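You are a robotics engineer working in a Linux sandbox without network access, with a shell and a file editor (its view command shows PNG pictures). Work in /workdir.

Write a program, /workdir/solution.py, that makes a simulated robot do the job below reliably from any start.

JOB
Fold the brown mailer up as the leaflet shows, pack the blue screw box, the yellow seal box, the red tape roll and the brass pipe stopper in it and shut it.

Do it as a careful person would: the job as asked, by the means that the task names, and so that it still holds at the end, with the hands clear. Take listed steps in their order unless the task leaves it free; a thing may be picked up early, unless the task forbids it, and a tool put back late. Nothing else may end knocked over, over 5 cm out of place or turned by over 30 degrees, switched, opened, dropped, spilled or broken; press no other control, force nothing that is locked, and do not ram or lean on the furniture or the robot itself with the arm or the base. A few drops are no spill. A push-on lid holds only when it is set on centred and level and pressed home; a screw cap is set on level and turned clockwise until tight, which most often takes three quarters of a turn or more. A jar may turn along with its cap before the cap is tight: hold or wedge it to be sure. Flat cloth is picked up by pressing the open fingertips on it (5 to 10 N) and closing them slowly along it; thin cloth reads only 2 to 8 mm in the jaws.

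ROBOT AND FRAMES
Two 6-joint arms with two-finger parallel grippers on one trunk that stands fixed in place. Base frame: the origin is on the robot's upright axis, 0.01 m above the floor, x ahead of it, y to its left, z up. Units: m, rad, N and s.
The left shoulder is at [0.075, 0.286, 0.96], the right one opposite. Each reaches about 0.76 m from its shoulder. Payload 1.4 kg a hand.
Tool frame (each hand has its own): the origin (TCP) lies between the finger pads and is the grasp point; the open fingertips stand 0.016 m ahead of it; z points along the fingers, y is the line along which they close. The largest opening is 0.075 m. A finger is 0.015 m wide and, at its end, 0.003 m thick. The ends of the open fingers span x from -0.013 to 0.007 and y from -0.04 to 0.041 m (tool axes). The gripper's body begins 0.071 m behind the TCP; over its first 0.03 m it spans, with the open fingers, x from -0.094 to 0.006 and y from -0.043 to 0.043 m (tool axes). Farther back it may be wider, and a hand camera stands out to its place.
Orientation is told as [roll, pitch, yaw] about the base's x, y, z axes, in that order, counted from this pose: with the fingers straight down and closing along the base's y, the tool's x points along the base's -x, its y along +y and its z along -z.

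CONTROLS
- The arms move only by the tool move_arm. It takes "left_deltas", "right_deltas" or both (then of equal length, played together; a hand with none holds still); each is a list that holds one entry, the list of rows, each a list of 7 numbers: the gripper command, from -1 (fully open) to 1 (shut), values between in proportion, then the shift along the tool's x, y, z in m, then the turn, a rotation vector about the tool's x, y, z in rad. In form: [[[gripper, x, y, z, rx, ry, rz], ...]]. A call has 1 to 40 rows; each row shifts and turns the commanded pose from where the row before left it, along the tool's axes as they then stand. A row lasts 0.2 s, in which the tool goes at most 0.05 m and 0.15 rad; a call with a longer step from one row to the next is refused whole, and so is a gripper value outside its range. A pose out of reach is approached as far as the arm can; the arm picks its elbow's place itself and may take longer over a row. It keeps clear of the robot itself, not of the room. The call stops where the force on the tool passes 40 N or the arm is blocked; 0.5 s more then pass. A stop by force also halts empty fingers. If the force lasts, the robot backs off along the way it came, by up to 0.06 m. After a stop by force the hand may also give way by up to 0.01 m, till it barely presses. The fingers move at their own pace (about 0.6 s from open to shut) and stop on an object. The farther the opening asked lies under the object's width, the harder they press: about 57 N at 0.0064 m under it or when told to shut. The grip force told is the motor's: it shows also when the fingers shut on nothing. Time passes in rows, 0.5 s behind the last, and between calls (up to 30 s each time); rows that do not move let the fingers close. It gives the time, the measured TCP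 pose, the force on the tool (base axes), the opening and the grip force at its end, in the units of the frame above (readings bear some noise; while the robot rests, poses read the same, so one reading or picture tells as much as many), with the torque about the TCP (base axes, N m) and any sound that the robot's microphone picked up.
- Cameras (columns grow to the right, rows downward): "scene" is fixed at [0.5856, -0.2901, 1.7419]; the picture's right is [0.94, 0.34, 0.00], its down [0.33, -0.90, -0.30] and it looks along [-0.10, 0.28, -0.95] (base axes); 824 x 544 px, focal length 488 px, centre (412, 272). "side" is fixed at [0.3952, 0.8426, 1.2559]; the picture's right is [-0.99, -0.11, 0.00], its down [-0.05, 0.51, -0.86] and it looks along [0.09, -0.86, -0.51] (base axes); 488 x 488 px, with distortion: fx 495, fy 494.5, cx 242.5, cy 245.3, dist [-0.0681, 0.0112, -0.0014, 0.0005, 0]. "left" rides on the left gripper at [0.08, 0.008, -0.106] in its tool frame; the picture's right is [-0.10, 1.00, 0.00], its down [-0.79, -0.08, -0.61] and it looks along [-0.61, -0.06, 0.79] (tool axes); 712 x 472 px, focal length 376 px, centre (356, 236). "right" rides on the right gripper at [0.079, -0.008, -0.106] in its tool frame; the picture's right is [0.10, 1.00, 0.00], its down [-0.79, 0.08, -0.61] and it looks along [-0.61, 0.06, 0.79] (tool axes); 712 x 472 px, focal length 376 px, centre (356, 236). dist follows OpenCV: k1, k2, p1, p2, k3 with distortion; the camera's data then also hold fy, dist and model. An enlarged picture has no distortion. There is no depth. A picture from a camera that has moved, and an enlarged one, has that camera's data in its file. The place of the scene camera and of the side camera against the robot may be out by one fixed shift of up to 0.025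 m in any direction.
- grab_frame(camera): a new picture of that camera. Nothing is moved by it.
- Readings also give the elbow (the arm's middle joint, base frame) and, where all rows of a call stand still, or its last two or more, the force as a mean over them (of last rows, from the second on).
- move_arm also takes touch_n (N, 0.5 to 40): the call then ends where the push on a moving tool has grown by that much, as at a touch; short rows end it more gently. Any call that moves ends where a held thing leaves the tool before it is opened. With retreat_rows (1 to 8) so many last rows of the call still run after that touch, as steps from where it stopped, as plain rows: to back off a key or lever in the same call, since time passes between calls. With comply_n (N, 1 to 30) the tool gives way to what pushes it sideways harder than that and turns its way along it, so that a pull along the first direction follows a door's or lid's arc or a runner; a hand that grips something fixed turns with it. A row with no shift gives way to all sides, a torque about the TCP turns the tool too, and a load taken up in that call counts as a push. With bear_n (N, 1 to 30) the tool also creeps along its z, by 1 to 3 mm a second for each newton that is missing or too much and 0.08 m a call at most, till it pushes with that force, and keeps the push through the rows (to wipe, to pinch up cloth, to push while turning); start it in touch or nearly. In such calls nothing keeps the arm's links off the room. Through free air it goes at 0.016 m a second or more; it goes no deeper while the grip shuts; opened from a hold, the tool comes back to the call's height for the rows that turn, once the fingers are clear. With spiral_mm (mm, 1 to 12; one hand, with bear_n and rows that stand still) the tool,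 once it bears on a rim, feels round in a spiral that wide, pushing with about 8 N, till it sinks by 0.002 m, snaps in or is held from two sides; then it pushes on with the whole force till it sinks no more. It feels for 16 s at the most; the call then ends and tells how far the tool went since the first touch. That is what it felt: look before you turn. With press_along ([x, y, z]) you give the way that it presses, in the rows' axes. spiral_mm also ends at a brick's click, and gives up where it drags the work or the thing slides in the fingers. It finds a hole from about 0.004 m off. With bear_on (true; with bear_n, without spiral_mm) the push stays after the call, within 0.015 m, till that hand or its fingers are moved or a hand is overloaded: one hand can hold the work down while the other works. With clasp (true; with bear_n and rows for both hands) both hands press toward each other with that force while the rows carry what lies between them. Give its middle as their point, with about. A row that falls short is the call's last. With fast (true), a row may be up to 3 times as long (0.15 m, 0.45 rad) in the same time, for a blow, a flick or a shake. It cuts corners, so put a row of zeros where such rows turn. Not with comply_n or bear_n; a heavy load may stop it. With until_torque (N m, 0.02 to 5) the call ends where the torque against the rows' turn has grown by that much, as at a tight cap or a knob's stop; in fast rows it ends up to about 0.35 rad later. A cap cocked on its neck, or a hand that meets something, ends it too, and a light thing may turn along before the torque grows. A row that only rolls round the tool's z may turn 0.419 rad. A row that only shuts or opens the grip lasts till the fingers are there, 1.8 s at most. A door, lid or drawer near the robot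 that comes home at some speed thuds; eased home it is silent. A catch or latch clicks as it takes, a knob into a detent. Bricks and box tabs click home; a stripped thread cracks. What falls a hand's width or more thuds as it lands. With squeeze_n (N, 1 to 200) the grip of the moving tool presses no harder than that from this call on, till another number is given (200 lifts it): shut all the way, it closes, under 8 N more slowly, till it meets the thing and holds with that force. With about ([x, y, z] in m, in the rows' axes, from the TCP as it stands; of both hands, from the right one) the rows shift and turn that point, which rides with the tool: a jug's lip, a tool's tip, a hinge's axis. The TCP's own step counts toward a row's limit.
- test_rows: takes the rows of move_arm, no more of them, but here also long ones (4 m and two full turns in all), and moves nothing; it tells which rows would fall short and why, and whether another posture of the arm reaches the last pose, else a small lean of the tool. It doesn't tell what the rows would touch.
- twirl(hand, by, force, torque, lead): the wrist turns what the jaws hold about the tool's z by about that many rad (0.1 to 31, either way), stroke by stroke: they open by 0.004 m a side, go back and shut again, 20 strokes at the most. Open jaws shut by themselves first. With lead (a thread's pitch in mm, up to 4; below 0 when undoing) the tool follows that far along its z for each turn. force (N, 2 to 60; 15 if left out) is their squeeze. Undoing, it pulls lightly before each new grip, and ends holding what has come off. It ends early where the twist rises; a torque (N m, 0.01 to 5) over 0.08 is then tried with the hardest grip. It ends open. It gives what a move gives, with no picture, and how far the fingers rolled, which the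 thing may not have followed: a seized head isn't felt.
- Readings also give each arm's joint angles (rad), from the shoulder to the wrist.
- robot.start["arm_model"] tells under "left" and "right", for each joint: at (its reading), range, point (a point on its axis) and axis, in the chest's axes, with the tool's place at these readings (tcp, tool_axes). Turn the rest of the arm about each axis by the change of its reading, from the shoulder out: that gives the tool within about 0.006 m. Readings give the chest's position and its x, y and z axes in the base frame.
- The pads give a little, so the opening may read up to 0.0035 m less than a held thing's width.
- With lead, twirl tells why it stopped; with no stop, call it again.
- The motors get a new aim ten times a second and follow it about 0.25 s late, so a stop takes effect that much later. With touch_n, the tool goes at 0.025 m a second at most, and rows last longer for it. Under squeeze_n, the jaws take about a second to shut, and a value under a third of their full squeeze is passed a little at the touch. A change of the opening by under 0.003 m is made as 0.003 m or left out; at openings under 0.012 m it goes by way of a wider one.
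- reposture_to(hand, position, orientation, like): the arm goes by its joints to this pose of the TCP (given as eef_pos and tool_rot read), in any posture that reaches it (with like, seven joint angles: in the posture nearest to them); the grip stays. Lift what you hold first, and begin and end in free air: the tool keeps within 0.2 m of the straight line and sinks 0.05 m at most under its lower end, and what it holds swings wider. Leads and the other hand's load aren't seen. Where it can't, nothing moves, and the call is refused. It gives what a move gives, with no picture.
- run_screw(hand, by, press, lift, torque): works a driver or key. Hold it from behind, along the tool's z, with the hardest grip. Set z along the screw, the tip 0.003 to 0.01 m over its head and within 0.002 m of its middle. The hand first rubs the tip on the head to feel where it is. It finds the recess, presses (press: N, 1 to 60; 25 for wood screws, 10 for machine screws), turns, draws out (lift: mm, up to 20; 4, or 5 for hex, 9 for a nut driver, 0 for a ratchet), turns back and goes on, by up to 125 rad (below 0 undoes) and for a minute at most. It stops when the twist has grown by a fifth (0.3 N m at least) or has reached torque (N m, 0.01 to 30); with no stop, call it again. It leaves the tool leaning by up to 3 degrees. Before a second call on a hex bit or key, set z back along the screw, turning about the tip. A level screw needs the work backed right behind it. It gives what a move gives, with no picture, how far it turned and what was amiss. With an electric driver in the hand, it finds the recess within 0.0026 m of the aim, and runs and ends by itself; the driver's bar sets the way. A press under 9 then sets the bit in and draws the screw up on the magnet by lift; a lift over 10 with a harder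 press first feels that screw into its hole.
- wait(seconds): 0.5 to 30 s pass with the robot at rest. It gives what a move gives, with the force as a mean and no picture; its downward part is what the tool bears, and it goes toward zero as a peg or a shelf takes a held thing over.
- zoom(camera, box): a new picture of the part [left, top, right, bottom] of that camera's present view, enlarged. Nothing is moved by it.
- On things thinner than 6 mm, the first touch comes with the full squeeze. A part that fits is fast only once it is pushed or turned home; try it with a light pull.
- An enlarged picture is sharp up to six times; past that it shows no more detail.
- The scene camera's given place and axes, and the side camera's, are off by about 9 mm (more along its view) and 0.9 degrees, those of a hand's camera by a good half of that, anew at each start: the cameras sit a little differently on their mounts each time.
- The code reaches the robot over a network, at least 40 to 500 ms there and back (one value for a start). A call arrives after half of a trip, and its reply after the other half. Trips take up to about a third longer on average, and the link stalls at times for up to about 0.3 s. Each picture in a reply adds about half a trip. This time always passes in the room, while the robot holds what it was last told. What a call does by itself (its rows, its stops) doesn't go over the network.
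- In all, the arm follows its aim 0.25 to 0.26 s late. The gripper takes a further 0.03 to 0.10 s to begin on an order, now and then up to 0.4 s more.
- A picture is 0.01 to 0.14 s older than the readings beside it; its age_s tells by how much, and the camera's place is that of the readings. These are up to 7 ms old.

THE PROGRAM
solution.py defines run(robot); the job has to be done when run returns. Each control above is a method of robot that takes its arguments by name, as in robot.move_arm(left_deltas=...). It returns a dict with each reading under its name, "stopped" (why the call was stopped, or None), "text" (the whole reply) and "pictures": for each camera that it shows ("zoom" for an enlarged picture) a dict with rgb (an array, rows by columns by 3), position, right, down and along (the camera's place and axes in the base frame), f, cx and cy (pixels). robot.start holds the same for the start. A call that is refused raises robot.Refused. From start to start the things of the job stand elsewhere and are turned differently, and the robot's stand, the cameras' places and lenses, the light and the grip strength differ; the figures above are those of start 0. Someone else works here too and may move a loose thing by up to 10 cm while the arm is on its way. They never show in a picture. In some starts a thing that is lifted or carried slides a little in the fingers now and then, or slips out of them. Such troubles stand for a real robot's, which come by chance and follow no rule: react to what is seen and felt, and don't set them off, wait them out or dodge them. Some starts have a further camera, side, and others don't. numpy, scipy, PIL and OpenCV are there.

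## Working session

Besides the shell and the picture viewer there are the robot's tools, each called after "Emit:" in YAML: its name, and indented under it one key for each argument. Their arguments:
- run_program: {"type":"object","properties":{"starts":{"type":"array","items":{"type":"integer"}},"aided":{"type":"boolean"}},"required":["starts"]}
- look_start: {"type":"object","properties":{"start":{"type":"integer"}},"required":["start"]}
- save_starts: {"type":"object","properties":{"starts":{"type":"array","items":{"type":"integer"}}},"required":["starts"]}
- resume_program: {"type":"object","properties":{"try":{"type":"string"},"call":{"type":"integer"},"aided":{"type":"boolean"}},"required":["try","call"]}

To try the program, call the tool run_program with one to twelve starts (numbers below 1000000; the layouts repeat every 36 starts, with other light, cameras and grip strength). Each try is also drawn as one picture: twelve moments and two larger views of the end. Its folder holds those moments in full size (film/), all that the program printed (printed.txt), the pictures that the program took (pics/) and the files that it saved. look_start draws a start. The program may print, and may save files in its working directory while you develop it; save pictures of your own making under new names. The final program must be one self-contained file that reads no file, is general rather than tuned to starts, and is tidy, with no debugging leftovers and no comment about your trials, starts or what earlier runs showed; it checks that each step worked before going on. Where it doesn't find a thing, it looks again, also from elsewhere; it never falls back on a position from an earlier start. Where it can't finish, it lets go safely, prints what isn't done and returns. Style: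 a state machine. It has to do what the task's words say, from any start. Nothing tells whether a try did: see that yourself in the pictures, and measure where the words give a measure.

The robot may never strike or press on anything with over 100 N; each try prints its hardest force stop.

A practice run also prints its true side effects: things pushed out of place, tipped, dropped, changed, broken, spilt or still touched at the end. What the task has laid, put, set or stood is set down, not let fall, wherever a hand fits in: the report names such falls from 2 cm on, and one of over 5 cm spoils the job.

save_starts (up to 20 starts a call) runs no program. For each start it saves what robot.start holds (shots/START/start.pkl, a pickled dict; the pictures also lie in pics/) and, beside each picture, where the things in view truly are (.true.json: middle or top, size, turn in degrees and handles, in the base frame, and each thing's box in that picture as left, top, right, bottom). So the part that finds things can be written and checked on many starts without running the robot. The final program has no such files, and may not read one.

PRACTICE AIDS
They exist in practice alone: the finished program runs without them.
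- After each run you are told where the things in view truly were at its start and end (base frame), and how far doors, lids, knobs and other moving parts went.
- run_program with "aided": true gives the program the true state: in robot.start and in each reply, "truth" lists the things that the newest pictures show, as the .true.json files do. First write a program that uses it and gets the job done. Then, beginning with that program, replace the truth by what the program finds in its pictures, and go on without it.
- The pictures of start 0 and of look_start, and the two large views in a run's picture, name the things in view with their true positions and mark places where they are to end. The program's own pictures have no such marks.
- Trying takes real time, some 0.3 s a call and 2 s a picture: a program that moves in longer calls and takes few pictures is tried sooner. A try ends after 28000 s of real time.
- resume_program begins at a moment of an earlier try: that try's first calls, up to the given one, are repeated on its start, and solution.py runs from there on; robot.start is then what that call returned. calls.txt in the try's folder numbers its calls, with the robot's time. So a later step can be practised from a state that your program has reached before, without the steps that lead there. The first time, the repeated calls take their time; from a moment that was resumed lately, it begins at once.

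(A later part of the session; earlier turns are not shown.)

Emit:
run_program:
  starts: [33]

```text
start 33: the program ran to its end; ended at 92 s after 39 calls; force stops 0; side effects: none; picture: runs/036_start33/film.png
truly, at the start (base frame, m): brown mailer middle [0.355, 0.037, 0.753], turned -67.0 degrees; blue screw box middle [0.567, -0.235, 0.764], turned 122.0 degrees; brown mailer inside top [0.359, 0.039, 0.755], turned -67.0 degrees; yellow seal box middle [0.546, -0.317, 0.764], turned 122.0 degrees; red tape roll middle [0.655, -0.261, 0.764], turned 118.0 degrees; brass pipe stopper middle [0.627, -0.192, 0.766], turned 118.0 degrees; brown mailer front wall middle [0.274, 0.002, 0.753], turned to 0.0 degrees (shut 90.0, open 0.0); brown mailer left front ear middle [0.23, 0.109, 0.753], turned to -0.0 degrees (shut 90.0, open 0.0); brown mailer left outer wall middle [0.306, 0.153, 0.753], turned to -0.0 degrees (shut 90.0, open 0.0); brown mailer left wall top middle [0.292, 0.186, 0.753], turned to 0.0 degrees (shut 90.0, open 0.0); brown mailer right front ear middle [0.32, -0.103, 0.753], turned to -0.0 degrees (shut 90.0, open 0.0); brown mailer back wall middle [0.438, 0.072, 0.753], turned to -0.0 degrees (shut 90.0, open 0.0); brown mailer left inner wall middle [0.279, 0.219, 0.753], turned to 0.0 degrees (shut 90.0, open 0.0); brown mailer left back ear middle [0.391, 0.177, 0.753], turned to 0.0 degrees (shut 90.0, open 0.0); brown mailer right outer wall middle [0.405, -0.079, 0.753], turned to -0.0 degrees (shut 90.0, open 0.0); brown mailer right inner wall middle [0.432, -0.145, 0.753], turned to 0.0 degrees (shut 90.0, open 0.0)
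truly, at the end (base frame, m): brown mailer middle [0.355, 0.037, 0.753], turned -67.0 degrees; blue screw box middle [0.567, -0.235, 0.764], turned 122.0 degrees; brown mailer inside top [0.359, 0.039, 0.755], turned -67.0 degrees; yellow seal box middle [0.546, -0.317, 0.764], turned 122.0 degrees; red tape roll middle [0.655, -0.261, 0.764], turned 118.0 degrees; brass pipe stopper middle [0.627, -0.192, 0.766], turned 118.0 degrees
truly, parts that move: brown mailer front wall turns from 90 (shut) to 0 (open) degrees: 0 at the start, 0 to 0 on the way, 0 at the end; brown mailer left front ear turns from 90 (shut) to 0 (open) degrees: -0 at the start, -0 to -0 on the way, -0 at the end; brown mailer left outer wall turns from 90 (shut) to 0 (open) degrees: -0 at the start, -0 to -0 on the way, -0 at the end; brown mailer left wall top turns from 90 (shut) to 0 (open) degrees: 0 at the start, 0 to 0 on the way, 0 at the end; brown mailer right front ear turns from 90 (shut) to 0 (open) degrees: -0 at the start, -0 to -0 on the way, -0 at the end; brown mailer back wall turns from 90 (shut) to 0 (open) degrees: -0 at the start, -0 to -0 on the way, -0 at the end; brown mailer left inner wall turns from 90 (shut) to 0 (open) degrees: 0 at the start, 0 to 0 on the way, 0 at the end; brown mailer left back ear turns from 90 (shut) to 0 (open) degrees: 0 at the start, 0 to 0 on the way, 0 at the end
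```

```bash
cd /workdir && ./lg
```

```text
  c3 taken 
  c4 1.90 times; it has an f, cx and cy of its own 
V0 c4 0.98/556 d -1 1 10 -2 | 
  c6 taken 
left 1 354.9 37.0 752.1 0.0 0.0 -66.3 [  78.1   11.6 -111.8]
  c8 taken 
left 2 353.3 38.2 753.1 0.0 0.0 -66.6 None
  c10 taken 
left 3 348.4 41.3 754.1 0.0 0.0 -66.5 [  78.1   11.7 -111.8]
  c12 taken 
left 4 348.5 41.1 754.6 0.0 0.0 -66.7 [  78.1   11.6 -111.7]
  c14 taken 
left 5 349.1 40.3 754.0 0.0 0.0 -66.9 [  76.7    9.9 -119.6]
  c16 taken 
left 6 349.1 39.7 754.5 0.0 0.0 -66.8 [  77.7   11.6 -111.2]
  c18 taken 
left 7 349.3 39.4 754.4 0.0 0.0 -66.8 [  78.1   11.7 -111.8]
  c20 taken 
left 7 349.3 39.4 754.4 0.0 0.0 -66.8 [  78.1   11.7 -111.8]
  c23 taken 
right 8 350.2 40.4 754.3 0.0 0.0 -66.6 [  87.2   -7.1 -107.8]
  c25 taken 
right 9 349.7 39.5 754.5 0.0 0.0 -66.7 [  87.1   -7.1 -107.7]
  c27 taken 
right 10 348.0 37.6 754.5 0.0 0.0 -67.1 [  87.3   -7.  -107.9]
  c29 taken 
right 11 348.3 37.6 755.4 0.0 0.0 -67.0 [  87.1   -7.1 -107.7]
  c31 taken 
right 12 348.3 36.9 755.7 0.0 0.0 -67.0 [  87.1   -7.  -107.7]
  c33 taken 
right 13 348.3 37.0 755.2 0.0 0.0 -67.0 None
  c35 taken 
right 14 348.0 36.7 755.2 0.0 0.0 -67.1 None
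  c37 taken 
right 15 347.8 37.1 755.2 0.0 0.0 -67.1 None
0.4 -1.2 0.7 0.4 0.8 -0.3 | 1.0 1.0 1.0 1.0 0.9 1.0 | 0.60 0.49 0.42 0.23 0.17 0.21
-0.3 -0.9 0.5 0.9 -0.1 0.1 | 1.0 1.0 1.0 1.0 0.9 1.0 | 0.64 0.68 0.61 0.18 0.21 0.14
6.3 23.3 4.9 -0.2 0.0 0.5
  c39 2.02 times; it has an f, cx and cy of its own 
V1 c39 0.99/559 d -0 -0 0 -0 | 
```

```bash
cd /workdir && ls && wc -l src/* *.py
```

```text
__pycache__
bodyfit.py
build.py
cal33.pkl
calfit.py
dev.py
devx.py
dry.py
flex.pkl
flexfit.py
full.py
gfit.py
gfit2.py
guard.pkl
guard0.pkl
kin.py
lg
lib.py
model.py
mont.py
ops.py
pics
pnp.py
pnp5.pkl
prim.py
rect.py
runs
search.py
shots
solution.py
src
st.py
start0
t_vis.py
tab.py
tab2.py
tips.py
top.py
v.py
   102 src/10_geometry.py
   133 src/20_arm.py
   109 src/30_mailer.py
   210 src/40_vision.py
   206 src/50_cell.py
    59 src/60_hands.py
    14 bodyfit.py
     4 build.py
    27 calfit.py
    71 dev.py
    50 devx.py
    21 dry.py
    20 flexfit.py
   829 full.py
    32 gfit.py
    32 gfit2.py
    34 kin.py
   135 lib.py
    53 model.py
    14 mont.py
   122 ops.py
    53 pnp.py
    35 prim.py
    12 rect.py
    22 search.py
    16 solution.py
     8 st.py
    20 t_vis.py
    15 tab.py
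    27 tab2.py
    35 tips.py
    13 top.py
     6 v.py
  2539 total
```

```bash
cd /workdir && cat src/10_geometry.py src/20_arm.py src/30_mailer.py
```

```text
"""Folds a flat mailer blank into a box, packs four things into it and shuts it.

Lengths are in mm, forces in N; angles are in degrees except for joint angles.
"""
from dataclasses import dataclass, field, replace
from itertools import product

import cv2
import numpy as np
from scipy import ndimage
from scipy.optimize import least_squares
from scipy.spatial.distance import cdist
from scipy.spatial.transform import Rotation

# ---------------------------------------------------------------- geometry

DEG = np.pi / 180
X, Y, Z = np.eye(3)


def sin(angle):
    return np.sin(angle * DEG)


def cos(angle):
    return np.cos(angle * DEG)


def dot(a, b):
    return (a * b).sum(-1)


def norm(v):
    return np.linalg.norm(v, axis=-1)


def unit(v):
    v = np.asarray(v, float)
    return v / np.maximum(norm(v), 1e-9)[..., None]


def turn(axis, radians, origin=(0, 0, 0)):
    """Frames at origin, turned about the coordinate axis of that number."""
    radians = np.asarray(radians, float)
    out = np.zeros(radians.shape + (4, 4))
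    i, j = (axis + 1) % 3, (axis + 2) % 3
    out[..., axis, axis] = out[..., 3, 3] = 1
    out[..., i, i] = out[..., j, j] = np.cos(radians)
    out[..., j, i] = np.sin(radians)
    out[..., i, j] = -np.sin(radians)
    out[..., :3, 3] = origin
    return out


def shift(x=0., y=0., z=0.):
    return turn(0, 0, (x, y, z))


def level(x, y, z, yaw):
    return turn(2, yaw * DEG, (x, y, z))


def heading(frame):
    return np.arctan2(frame[1, 0], frame[0, 0]) / DEG


def axes(origin, x, z):
    """The frame with this z axis whose x axis lies nearest to the one given."""
    y = unit(np.cross(z, x))
    out = shift(*origin)
    out[:3, :3] = np.c_[np.cross(y, unit(z)), y, unit(z)]
    return out


def from_vector(v):
    out = shift(*v[:3])
    out[:3, :3] = Rotation.from_rotvec(np.asarray(v[3:6]) * DEG).as_matrix()
    return out


def to_vector(frame):
    return np.r_[frame[:3, 3], Rotation.from_matrix(frame[:3, :3]).as_rotvec() / DEG]


inv = np.linalg.inv


def apply(frame, points):
    return np.asarray(points, float) @ frame[:3, :3].T + frame[:3, 3]


def between(a, b, part):
    return a @ from_vector(to_vector(inv(a) @ b) * part)


def box_distance(points, low, high):
    d = np.maximum(np.asarray(low) - points, points - np.asarray(high))
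    return norm(np.maximum(d, 0)) + np.minimum(d.max(-1), 0)


class Setback(Exception):
    """A step did not work."""
# ---------------------------------------------------------------- arms

SIDES = ('left', 'right')
OPEN = 75
TIP = np.array([0, 0, 16.])
SERVO = np.array([250, 300, 200, 12.8, 12.8, 10.2])         # N m / rad
FLEX = np.array([.04, .04, .04, .35, .45, .4]) * DEG        # behind the motors, per N m
PLAY = np.array([.1, .1, .15, .2, .2, .2]) * DEG
MASSES = [(1, 1.47, (0, 0, 130)), (2, .98, (120, 0, 55)), (3, .47, (60, 0, 50)),
          (4, .4, (35, 0, 0)), (5, .75, (5, 0, 75))]
TRUNK = [((-200, -432, 790), (166, 432, 882)), ((-140, -40, 0), (5, 40, 2000))]
FINGER = np.array([(1, 1, 12, 3), (3, 3, -4, 4), (-17, 3, -4, 4), (0, 6, -22, 6), (-33, 6, -22, 6),
                   (-2, 8, -40, 8), (-25, 8, -40, 8), (-49, 8, -40, 8), (-5, 11, -58, 11),
                   (-45, 11, -58, 11), (-85, 11, -62, 11), (-3, 13, -76, 12), (-45, 13, -76, 12),
                   (-87, 13, -76, 12)], float)
BLADES = 16     # so many of an arm's balls, the first ones, stand for the blades of the fingers


@dataclass
class Step:
    """Where the tool shall truly be, and the force that it shall exert with its point `at`."""
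    pose: np.ndarray
    width: float
    force: np.ndarray = field(default_factory=lambda: np.zeros(3))
    at: np.ndarray = field(default_factory=lambda: TIP)

    def moved(self, by):
        return replace(self, pose=by @ self.pose)


def rod(a, b, radius, count):
    return np.c_[np.linspace(a, b, count), np.full(count, radius)]


def carried(frames, point):
    return (frames[..., :3, :3] @ np.asarray(point, float)[..., None])[..., 0] + frames[..., :3, 3]


class Arm:
    """Kinematics, give and calibration of one arm; all of it works on stacks of poses too."""

    def __init__(self, side, start):
        self.side = side
        self.sign = 1 if side == 'left' else -1
        self.shoulder = np.array([60, 300 * self.sign, 960.])
        self.low, self.high = np.delete(start['arm_model'][side]['range'], 2, 0).T
        self.offset, self.flex = np.zeros(6), FLEX
        self.note(start)
        self.mount = inv(self.read) @ camera_pose(start['pictures'][side])
        self.drawn_mount = self.mount.copy()
        self.order, self.opening = self.read, self.width

    def note(self, reply):
        def reading(name):
            return np.array(reply[f'{self.side}_{name}'])
        self.read = shift(*reading('eef_pos') * 1000)
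        self.read[:3, :3] = Rotation.from_euler('xyz', reading('tool_rot')).as_matrix() * [-1, 1, -1]
        self.force, self.torque = reading('ft_force'), reading('wrist_torque')
        self.width = float(reading('width')) * 1000

    def links(self, q):
        s, q = self.sign, np.moveaxis(q, -1, 0)
        out = [turn(2, -s * q[0], self.shoulder)]
        for step in (turn(1, q[1], (20, 0, 0)), turn(1, q[2] - np.pi / 2, (0, 0, 264)),
                     turn(1, q[3], (245, 0, 60)), turn(2, s * (q[4] - np.pi / 2), (74, 0, 0)),
                     turn(1, np.pi / 2) @ turn(2, -s * q[5]), shift(44, 0, 166.3)):
            out.append(out[-1] @ step)
        return out

    def tool(self, q):
        return self.links(q)[-1]

    def joints(self, pose):
        s, x, z = self.sign, pose[..., :3, 0], pose[..., :3, 2]
        wrist = pose[..., :3, 3] - 44 * x - 166.3 * z - self.shoulder
        outward = unit(wrist * [1, 1, 0])
        across = np.cross(Z, outward)
        lean = np.clip(dot(z, across), -1, 1)
        link = unit(z - lean[..., None] * across)
        under = np.cross(across, link)
        far, high = dot(wrist - 74 * link, outward) - 20, (wrist - 74 * link)[..., 2]
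        upper, fore = 264, np.hypot(245, 60)
        bend = np.arccos(np.clip((far ** 2 + high ** 2 - upper ** 2 - fore ** 2) / (2 * upper * fore), -1, 1))
        second = np.arctan2(far, high) - np.arctan2(fore * np.sin(bend), upper + fore * np.cos(bend))
        third = bend + np.arctan2(60, 245)
        return np.stack([-s * np.arctan2(outward[..., 1], outward[..., 0]), second, third,
                         np.arctan2(-link[..., 2], dot(link, outward)) - second - third + np.pi / 2,
                         np.pi / 2 + s * np.arcsin(lean),
                         -s * np.arctan2(dot(np.cross(under, x), z), dot(under, x))], -1)

    def leeway(self, q):
        """How far, in rad, the joints are from their stops and the elbow from being stretched."""
        return np.minimum(np.minimum(q - self.low, self.high - q).min(-1), q[..., 2] - .5)

    def torques(self, links, point, force, torque=(0, 0, 0)):
        s = self.sign
        lines = [(2, -s), (1, 1), (1, 1), (1, 1), (2, s), (2, -s)]
        return np.stack([k * dot(link[..., :3, i], np.cross(point - link[..., :3, 3], force) / 1000 + torque)
                         for link, (i, k) in zip(links, lines)], -1)

    def sag(self, q, load=0.):
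        """What the joints truly stand at beyond their readings."""
        links = self.links(q)
        for k, mass, centre in MASSES:
            load = load + self.torques(links, carried(links[k], centre), -9.81 * mass * Z) * (np.arange(6) <= k)
        return self.offset + self.flex * load + PLAY * np.tanh(load / .2)

    def pose(self, loaded=True):
        """The tool's true pose by the last readings."""
        q = self.joints(self.read)
        load = self.torques(self.links(q), self.read[:3, 3], self.force, self.torque)
        return self.tool(q + self.sag(q, load * loaded))

    def aim(self, steps):
        """For each step the true joint angles, and those that have to be ordered for it."""
        poses = np.array([step.pose for step in steps])
        q = self.joints(poses)
        load = self.torques(self.links(q), carried(poses, [step.at for step in steps]),
                            -np.array([step.force for step in steps]))
        return q, q - self.sag(q, load) - load / SERVO

    def balls(self, q, width):
        """Centres and radii of balls that cover the arm, from the fingertips up."""
        half = np.r_[FINGER + [0, width / 2, 0, 0],
                     [(x, y, -76, 12) for x in (-3, -30, -60, -87) for y in (10, 32)]]
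        hand = np.r_[np.stack([half, half * [1, -1, 1, 1]], 1).reshape(-1, 4),
                     rod((-44, 0, -105), (-44, 0, -170), 30, 4), rod((0, 0, -125), (60, 0, -125), 8, 4),
                     [(89, 0, -118, 24)]]
        parts = [(6, hand), (3, rod((74, 0, 45), (74, 0, 85), 32, 3)), (3, rod((0, 0, 0), (40, 0, 50), 38, 3)),
                 (2, rod((10, 0, 60), (215, 0, 60), 35, 7)), (1, rod((0, 0, 90), (0, 0, 264), 42, 5))]
        links = self.links(q)
        return (np.concatenate([carried(links[k][..., None, :, :], part[:, :3]) for k, part in parts], -2),
                np.concatenate([part[:, 3] for _, part in parts]))
# ---------------------------------------------------------------- the mailer
# Its frame lies in the middle of the base: x toward the right wall, y toward the lid, z up.

CARD = 2.8
SIGN = {'left': -1, 'right': 1}


@dataclass
class Panel:
    parent: str
    pivot: tuple        # a point on the crease
    outward: tuple      # from the crease across the panel, as the blank lies flat
    outline: list       # counterclockwise


def mirrored(outline):
    return [(-x, y) for x, y in reversed(outline)]


def cut_panels():
    def whole(half):
        return half + mirrored(half)
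    panels = {
        'base': Panel('', (0, 0), (0, 1), whole([(93.2, -56.5), (93.2, 56.5)])),
        'front wall': Panel('base', (0, -56.5), (0, -1),
                            whole([(4, -110.8), (8, -113.5), (11, -120.7), (90, -120.7), (90, -56.5)])),
        'back wall': Panel('base', (0, 56.5), (0, 1), whole([(90, 56.5), (90, 121.5)])),
        'lid': Panel('back wall', (0, 121.5), (0, 1), whole([(82, 121.5), (82, 231.3)])),
        'tuck': Panel('lid', (0, 231.3), (0, 1),
                      whole([(77.3, 231.3), (77.3, 269), (75.7, 277), (71.4, 283.4), (65, 287.8), (57, 289.3)]))}
    ear = [(90, 59.5), (138, 59.5), (142, 63.5), (142, 102.7), (117.8, 116.8), (90, 118.7)]
    right = {
        'front ear': ('front wall', (90, -80), [(x, -y) for x, y in reversed(ear)]),
        'back ear': ('back wall', (90, 80), ear),
        'outer wall': ('base', (93.2, 0),
                       [(93.2, -56.5), (97, -57.7), (158.2, -57.7), (158.2, 57.7), (97, 57.7), (93.2, 56.5)]),
        'wall top': ('{} outer wall', (158.2, 0), [(158.2, -53.7), (165.2, -53.5), (165.2, 53.5), (158.2, 53.7)]),
        'inner wall': ('{} wall top', (165.2, 0), [(165.2, -53.5), (227, -50.7), (227, 50.7), (165.2, 53.5)]),
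        'wing': ('lid', (82, 187), [(82, 123.7), (91, 125), (100, 128.5), (109.5, 135), (119, 144),
                                    (128.5, 156), (137.7, 170.5), (137.7, 204.5), (82, 224)])}
    for (side, k), (name, (parent, (x, y), outline)) in product(SIGN.items(), right.items()):
        panels[f'{side} {name}'] = Panel(parent.format(side), (k * x, y), (k, 0),
                                         outline if k > 0 else mirrored(outline))
    return panels


PANELS = cut_panels()
NAMES = list(PANELS)
SLOTS = [[(x, y), (x, y + 23.6), (x + 4.7, y + 23.6), (x + 4.7, y)] for x in (-88.7, 84) for y in (-41.3, 17.7)]


def draw_plan():
    """The number of the panel at each half millimetre of the flat blank, or -1."""
    plan = np.full((1200, 1200), -1, np.int16)
    for number, outline in [*enumerate(panel.outline for panel in PANELS.values()), *product([-1], SLOTS)]:
        cv2.fillPoly(plan, [np.round(np.array(outline) * 2 + 600).astype(np.int32)], number)
    return plan


PLAN = draw_plan()


def panel_at(points):
    column, row = np.moveaxis(np.clip(np.round(points[..., :2] * 2 + 600), 0, 1199).astype(int), -1, 0)
    return PLAN[row, column]


def sample_edges():
    """Points along the rims of all panels: panel number, place, outward direction, cut or crease."""
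    rows = []
    for number, outline in [*enumerate(panel.outline for panel in PANELS.values()), *product([0], SLOTS)]:
        corners = np.c_[outline, np.zeros(len(outline))]
        for a, b in zip(corners, np.roll(corners, -1, 0)):
            along = unit(b - a)
            if norm(b - a) > 8:
                rows += [(number, *a + along * s, *np.cross(along, Z)) for s in np.arange(2, norm(b - a) - 1.5, 3)]
    rows = np.array(rows)
    rows = rows[(abs(rows[:, 1]) < 226) | (abs(abs(rows[:, 2]) - 29.5) > 13)]       # leave the tabs out
    return rows[:, 0].astype(int), rows[:, 1:4], rows[:, 4:], panel_at(rows[:, 1:4] + rows[:, 4:]) < 0


EDGE_PANEL, EDGE_POINT, EDGE_OUT, EDGE_CUT = sample_edges()


def panel_frames(angles):
    """What takes each panel from its place in the flat blank to where these fold angles put it."""
    frames = {'': np.eye(4)}
    for name, panel in PANELS.items():
        x, y = panel.outward
        fold = turn(abs(x), (y - x) * angles.get(name, 0) * DEG, (*panel.pivot, 0))
        frames[name] = frames[panel.parent] @ fold @ shift(-panel.pivot[0], -panel.pivot[1])
    return np.array([frames[name] for name in NAMES])


def first_hit(frames, eye, points):
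    """Where the rays from the eye through the points first meet card: 1 is at the point."""
    nearest = np.full(len(points), np.inf)
    for number, back in enumerate(inv(frames)):
        start, way = apply(back, eye), (points - eye) @ back[:3, :3].T
        part = -start[2] / np.where(abs(way[:, 2]) < 1e-9, 1e-9, way[:, 2])
        hit = (part > 0) & (panel_at(start + part[:, None] * way) == number)
        nearest = np.minimum(nearest, np.where(hit, part, np.inf))
    return nearest


def card_distance(frames, points):
    return np.min([box_distance(apply(back, points), [*np.min(panel.outline, 0), -CARD / 2],
                                [*np.max(panel.outline, 0), CARD / 2])
                   for back, panel in zip(inv(frames), PANELS.values())], 0)
```

```bash
cd /workdir && cat src/40_vision.py
```

```text
# ---------------------------------------------------------------- pictures

BROWN = .34     # log(red / blue) of the card beyond that of grey things


def camera_pose(picture):
    return axes(np.array(picture['position']) * 1000, picture['right'], picture['along'])


class View:
    """A picture with its camera and its colour features."""

    def __init__(self, picture, pose):
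        self.pose, self.rgb = pose, np.asarray(picture['rgb'])
        self.focal = np.array([picture['f'], picture.get('fy') or picture['f']])
        self.centre = np.array([picture['cx'], picture['cy']])
        self.size = np.array(self.rgb.shape[1::-1])
        if picture.get('dist') is not None:
            lens = np.r_[np.c_[np.diag(self.focal), self.centre - .5], [Z]]
            self.rgb = cv2.undistort(self.rgb, lens, np.array(picture['dist'], float))
        red, green, blue = np.moveaxis(cv2.GaussianBlur(self.rgb.astype(np.float32), (0, 0), .7) + 3, -1, 0)
        self.light = np.log((red + green + blue) / 3)
        warm, fresh = np.log(red / blue), np.log(green / np.sqrt(red * blue))
        sound = (green > 60) & (red < 250)
        counts = ndimage.gaussian_filter1d(np.histogram(warm[sound], 100, (-.2, .8))[0] * 1., 2) + 1
        grey = -.195 + .01 * np.argmax(np.sqrt(counts[:50]) + np.sqrt(counts[34:84]))
        self.warm, self.fresh = warm - np.float32(grey), fresh - np.median(fresh[sound])
        likely = (abs(self.fresh) < .1) & (self.warm < 2 * BROWN)
        self.card = np.clip(self.warm / BROWN, 0, 1) * likely
        self.brown = red - np.float32(np.exp(grey)) * blue
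        self.seen = np.ones(red.shape, np.float32)

    def project(self, points, pose=None):
        local = apply(inv(self.pose if pose is None else pose), points)
        depth = local[..., 2]
        return self.centre + self.focal * local[..., :2] / np.maximum(depth, 1)[..., None], depth

    def rays(self, pixels):
        flat = (np.asarray(pixels, float) - self.centre) / self.focal
        return np.concatenate([flat, np.ones(flat.shape[:-1] + (1,))], -1) @ self.pose[:3, :3].T

    def on_plane(self, pixels, height):
        rays = self.rays(pixels)
        return self.pose[:3, 3] + rays * ((height - self.pose[2, 3]) / np.minimum(rays[..., 2:], -1e-3))

    @staticmethod
    def sample(image, pixels):
        pixels = np.clip(pixels - .5, -9, 9999).astype(np.float32)
        return cv2.remap(image, pixels.reshape(len(pixels), -1, 2), None, cv2.INTER_LINEAR).reshape(pixels.shape[:-1])

    def hide_balls(self, centres, radii):
        for pixel, depth, radius in zip(*self.project(centres), radii):
            if depth > radius + 20:
                cv2.circle(self.seen, pixel.astype(int).tolist(), int(self.focal[0] * (radius + 14) / depth), 0, -1)

    def hide_hand(self, tool, width):
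        blade = [(7, -1, 17), (-6, -1, 17), (7, 4, 17), (-6, 4, 17),
                 (7, -1, -66), (-80, -1, -66), (7, 26, -66), (-80, 26, -66)]
        body = list(product((9, -99), (-max(44, width / 2 + 26), max(44, width / 2 + 26)), (-63, -110)))
        for corners in [(np.array(blade) + [0, width / 2, 0]) * [1, k, 1] for k in (1, -1)] + [body]:
            hull = cv2.convexHull(self.project(apply(tool, corners))[0].astype(np.int32))
            cv2.fillPoly(self.seen, [hull], 0)
            cv2.polylines(self.seen, [hull], True, 0, 9)


def find_apex(view, near):
    """The pixel of the fingertip that points up the picture near this one."""
    left, top = int(near[0]) - 36, int(near[1]) - 36
    patch = cv2.GaussianBlur(view.rgb[top:top + 84, left:left + 72, 0].astype(np.float32), (0, 0), .6)
    patch = cv2.resize(patch, None, fx=4, fy=4, interpolation=cv2.INTER_CUBIC)
    dark, bright = np.percentile(patch[-40:], 10), np.median(patch[:120])
    limit = dark + .4 * (bright - dark)
    for _ in range(3):
        labels, _ = ndimage.label(cv2.morphologyEx((patch < limit).astype(np.uint8), cv2.MORPH_OPEN,
                                                   cv2.getStructuringElement(cv2.MORPH_ELLIPSE, (13, 13))))
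        counts = np.bincount(labels[-1], minlength=2)[1:]
        rows, columns = np.nonzero(labels == counts.argmax() + 1)
        if not counts.any() or rows.min() < 8:
            return None
        end = rows.min()
        crown = columns[rows < end + 14]
        middle = int(crown.mean())
        dark = np.median(patch[rows, columns][rows < end + 50])
        bright = np.median(patch[max(0, end - 24):end - 6, max(0, middle - 24):middle + 24])
        limit = (dark + bright) / 2
    if bright < 1.5 * dark or np.ptp(crown) > 44:
        return None
    return np.array([left + (crown.mean() + .5) / 4, top + np.sort(rows)[12] / 4])


def find_camera_place(view, mount):
    """Where on the tool the hand's camera sits, by the tips of the open fingers."""
    tips = np.array([(6, -OPEN / 2 - 1.5, 15.5), (6, OPEN / 2 + 1.5, 15.5)])
    pixels = [find_apex(view, near) for near in view.project(tips, mount)[0]]
    if any(pixel is None for pixel in pixels):
        return None
    rays = view.rays(pixels) @ view.pose[:3, :3] @ mount[:3, :3].T
    lengths = np.linalg.lstsq(np.c_[-rays[0], rays[1]], tips[1] - tips[0], rcond=None)[0]
    return (tips - rays * lengths[:, None]).mean(0)


class Rims:
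    """The rims of the mailer that a view should show: outlines, and cut edges in front of card."""

    def __init__(self, view, place, angles, only=None):
        frames, eye = place @ panel_frames(angles), view.pose[:3, 3]
        index = np.flatnonzero(np.isin(EDGE_PANEL, only)) if only else np.arange(len(EDGE_PANEL))
        own = frames[EDGE_PANEL[index]]
        middle, face = carried(own, EDGE_POINT[index]), own[:, :3, 2]
        out = carried(own, EDGE_OUT[index]) - own[:, :3, 3]
        raised = middle[:, 2] > place[2, 3] + 6
        bare = EDGE_CUT[index] & raised & (dot(out, unit(eye - middle)) > .3)
        lift = np.sign(dot(face, eye - middle)) * CARD / 2 * ~bare
        points = middle + face * lift[:, None]
        pixel, depth = view.project(points)
        normal = unit((view.project(points + np.cross(face, out))[0] - pixel)[:, ::-1] * [-1, 1])
        normal *= np.sign(dot(normal, view.project(points + out)[0] - pixel))[:, None]
        shown = (depth > 30) & (view.sample(view.seen, pixel) > .9) & (first_hit(frames, eye, points) > 1 - 5 / depth)
        beside = normal * np.clip(2 * view.focal[0] / np.maximum(depth, 1), 2, 5)[:, None]
        outer, inner = (np.isfinite(first_hit(frames, eye, eye + view.rays(pixel + k * beside))) for k in (1, -2))
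        outline = inner & ~outer
        keep = shown & (outline | bare)
        self.panel, self.flat = EDGE_PANEL[index][keep], (EDGE_POINT[index] + lift[:, None] * Z)[keep]
        self.pixel, self.normal, self.outline, self.depth = pixel[keep], normal[keep], outline[keep], depth[keep]

    def search(self, view, reach):
        """For each rim point how many pixels outward the picture shows it, and how clearly."""
        blur = max(1., reach / 10)
        steps = np.arange(-reach - 3 * blur - 4, reach + 3 * blur + 4.1, .5)
        line = self.pixel[:, None] + self.normal[:, None] * steps[:, None]
        beside = 1.5 * self.normal[:, None, ::-1] * [-1, 1]

        def profile(image, sigma, order=0):
            values = sum(view.sample(image, line + k * beside) for k in (-1, 0, 1)) / 3
            return ndimage.gaussian_filter1d(values, 2 * sigma, 1, order) * (5 * sigma) ** order
        step = np.clip(-profile(view.card, blur + 1, 1), 0, 1)
        sharp = -profile(view.brown, blur, 1) / np.maximum(profile(view.brown, blur).max(1, keepdims=True), 8)
        groove = profile(view.light, max(blur, 2), 2) * profile(view.card, 5) * .8
        score = np.where(self.outline[:, None], np.minimum(3 * step, 1) * sharp, groove)
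        score *= (profile(view.seen, blur + 1) > .97) * (abs(steps) <= reach)
        rows, best = np.arange(len(score)), (score * (1 - .4 * (steps / reach) ** 2)).argmax(1)
        before, peak, after = (score[rows, best + k] for k in (-1, 0, 1))
        fine = np.clip(.25 * (before - after) / np.minimum(before - 2 * peak + after, -1e-6), -.5, .5)
        return steps[best] + fine, peak * (before > 0) * (after > 0)


def find_mailer(view, place, angles, reach, turns):
    """The mailer's rough place on the table, up to reach away and turned by one of the turns."""
    cell, half = 3, 120
    span = np.arange(-half - reach // cell, half + reach // cell + 1) * cell
    ground = apply(place, np.stack([*np.meshgrid(span, span), np.zeros((len(span),) * 2)], -1))
    pixels, depth = view.project(ground)
    shown = (np.clip(4 * view.sample(view.card, pixels) - 2, -1, 1) * view.sample(view.seen, pixels) * (depth > 30))
    inner = ground[reach // cell:, reach // cell:][:2 * half + 1, :2 * half + 1]
    shape = np.isfinite(first_hit(place @ panel_frames(angles), view.pose[:3, 3], inner.reshape(-1, 3)))
    shape = shape.reshape(inner.shape[:2]).astype(np.float32)
    found = []
    for angle in turns:
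        turned = cv2.warpAffine(shape, cv2.getRotationMatrix2D((half, half), -float(angle), 1), shape.shape)
        scores = cv2.matchTemplate(shown.astype(np.float32), turned, cv2.TM_CCORR)
        away = span[half:len(span) - half]
        scores -= .5 * np.hypot(*np.meshgrid(away, away)) + abs(angle)
        row, column = np.unravel_index(scores.argmax(), scores.shape)
        found.append((scores.max(), away[column], away[row], 0, angle))
    return place @ level(*max(found)[1:])


def find_angle(view, place, angles, name, choices):
    """Of the choices, the fold angle at which the picture shows most of that panel's rims."""
    scores = []
    for angle in choices:
        rims = Rims(view, place, {**angles, name: angle}, [NAMES.index(name)])
        scores.append((np.minimum(rims.search(view, 5)[1], .6) - .15).sum() if len(rims.panel) else 0)
    return choices[np.argmax(scores)], max(scores)


@dataclass
class Fit:
    place: np.ndarray
    angles: dict
    matched: np.ndarray     # rim points of each panel that the picture shows where they should be
    share: float            # of all rim points that it should show


def fit_mailer(view, place, angles, doubt, free=(), reaches=(14, 8, 4, 3, 3)):
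    """Moves the mailer's place, within about doubt, and the free angles onto the picture's edges."""
    def state(v):
        return place @ from_vector(v), {**angles, **{n: angles.get(n, 0) + d for n, d in zip(free, v[6:])}}
    spread = np.r_[doubt, np.full(len(free), 10)]
    v = np.zeros(len(spread))
    for reach in reaches:
        rims = Rims(view, *state(v))
        if len(rims.panel) < 10:
            return Fit(place, angles, np.zeros(len(NAMES)), 0)
        offset, clarity = rims.search(view, reach)
        target = rims.pixel + rims.normal * offset[:, None]
        weight = (clarity > .25) * np.where(rims.outline, 1, .5)

        def misses(v):
            moved, folds = state(v)
            points = carried((moved @ panel_frames(folds))[rims.panel], rims.flat)
            return np.r_[dot(view.project(points)[0] - target, rims.normal) * weight, 2 * v / spread]

        def loss(squares):
            out = np.array([np.log1p(squares), 1 / (1 + squares), 0 * squares])
            out[0, -len(v):], out[1, -len(v):] = squares[-len(v):], 1
            return out
        v = least_squares(misses, v, loss=loss, f_scale=reach / 5, max_nfev=8).x
    good = (weight > 0) & (abs(misses(v)[:-len(v)]) < 1.5)
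    return Fit(*state(v), np.bincount(rims.panel[good], minlength=len(NAMES)), good.mean())
```

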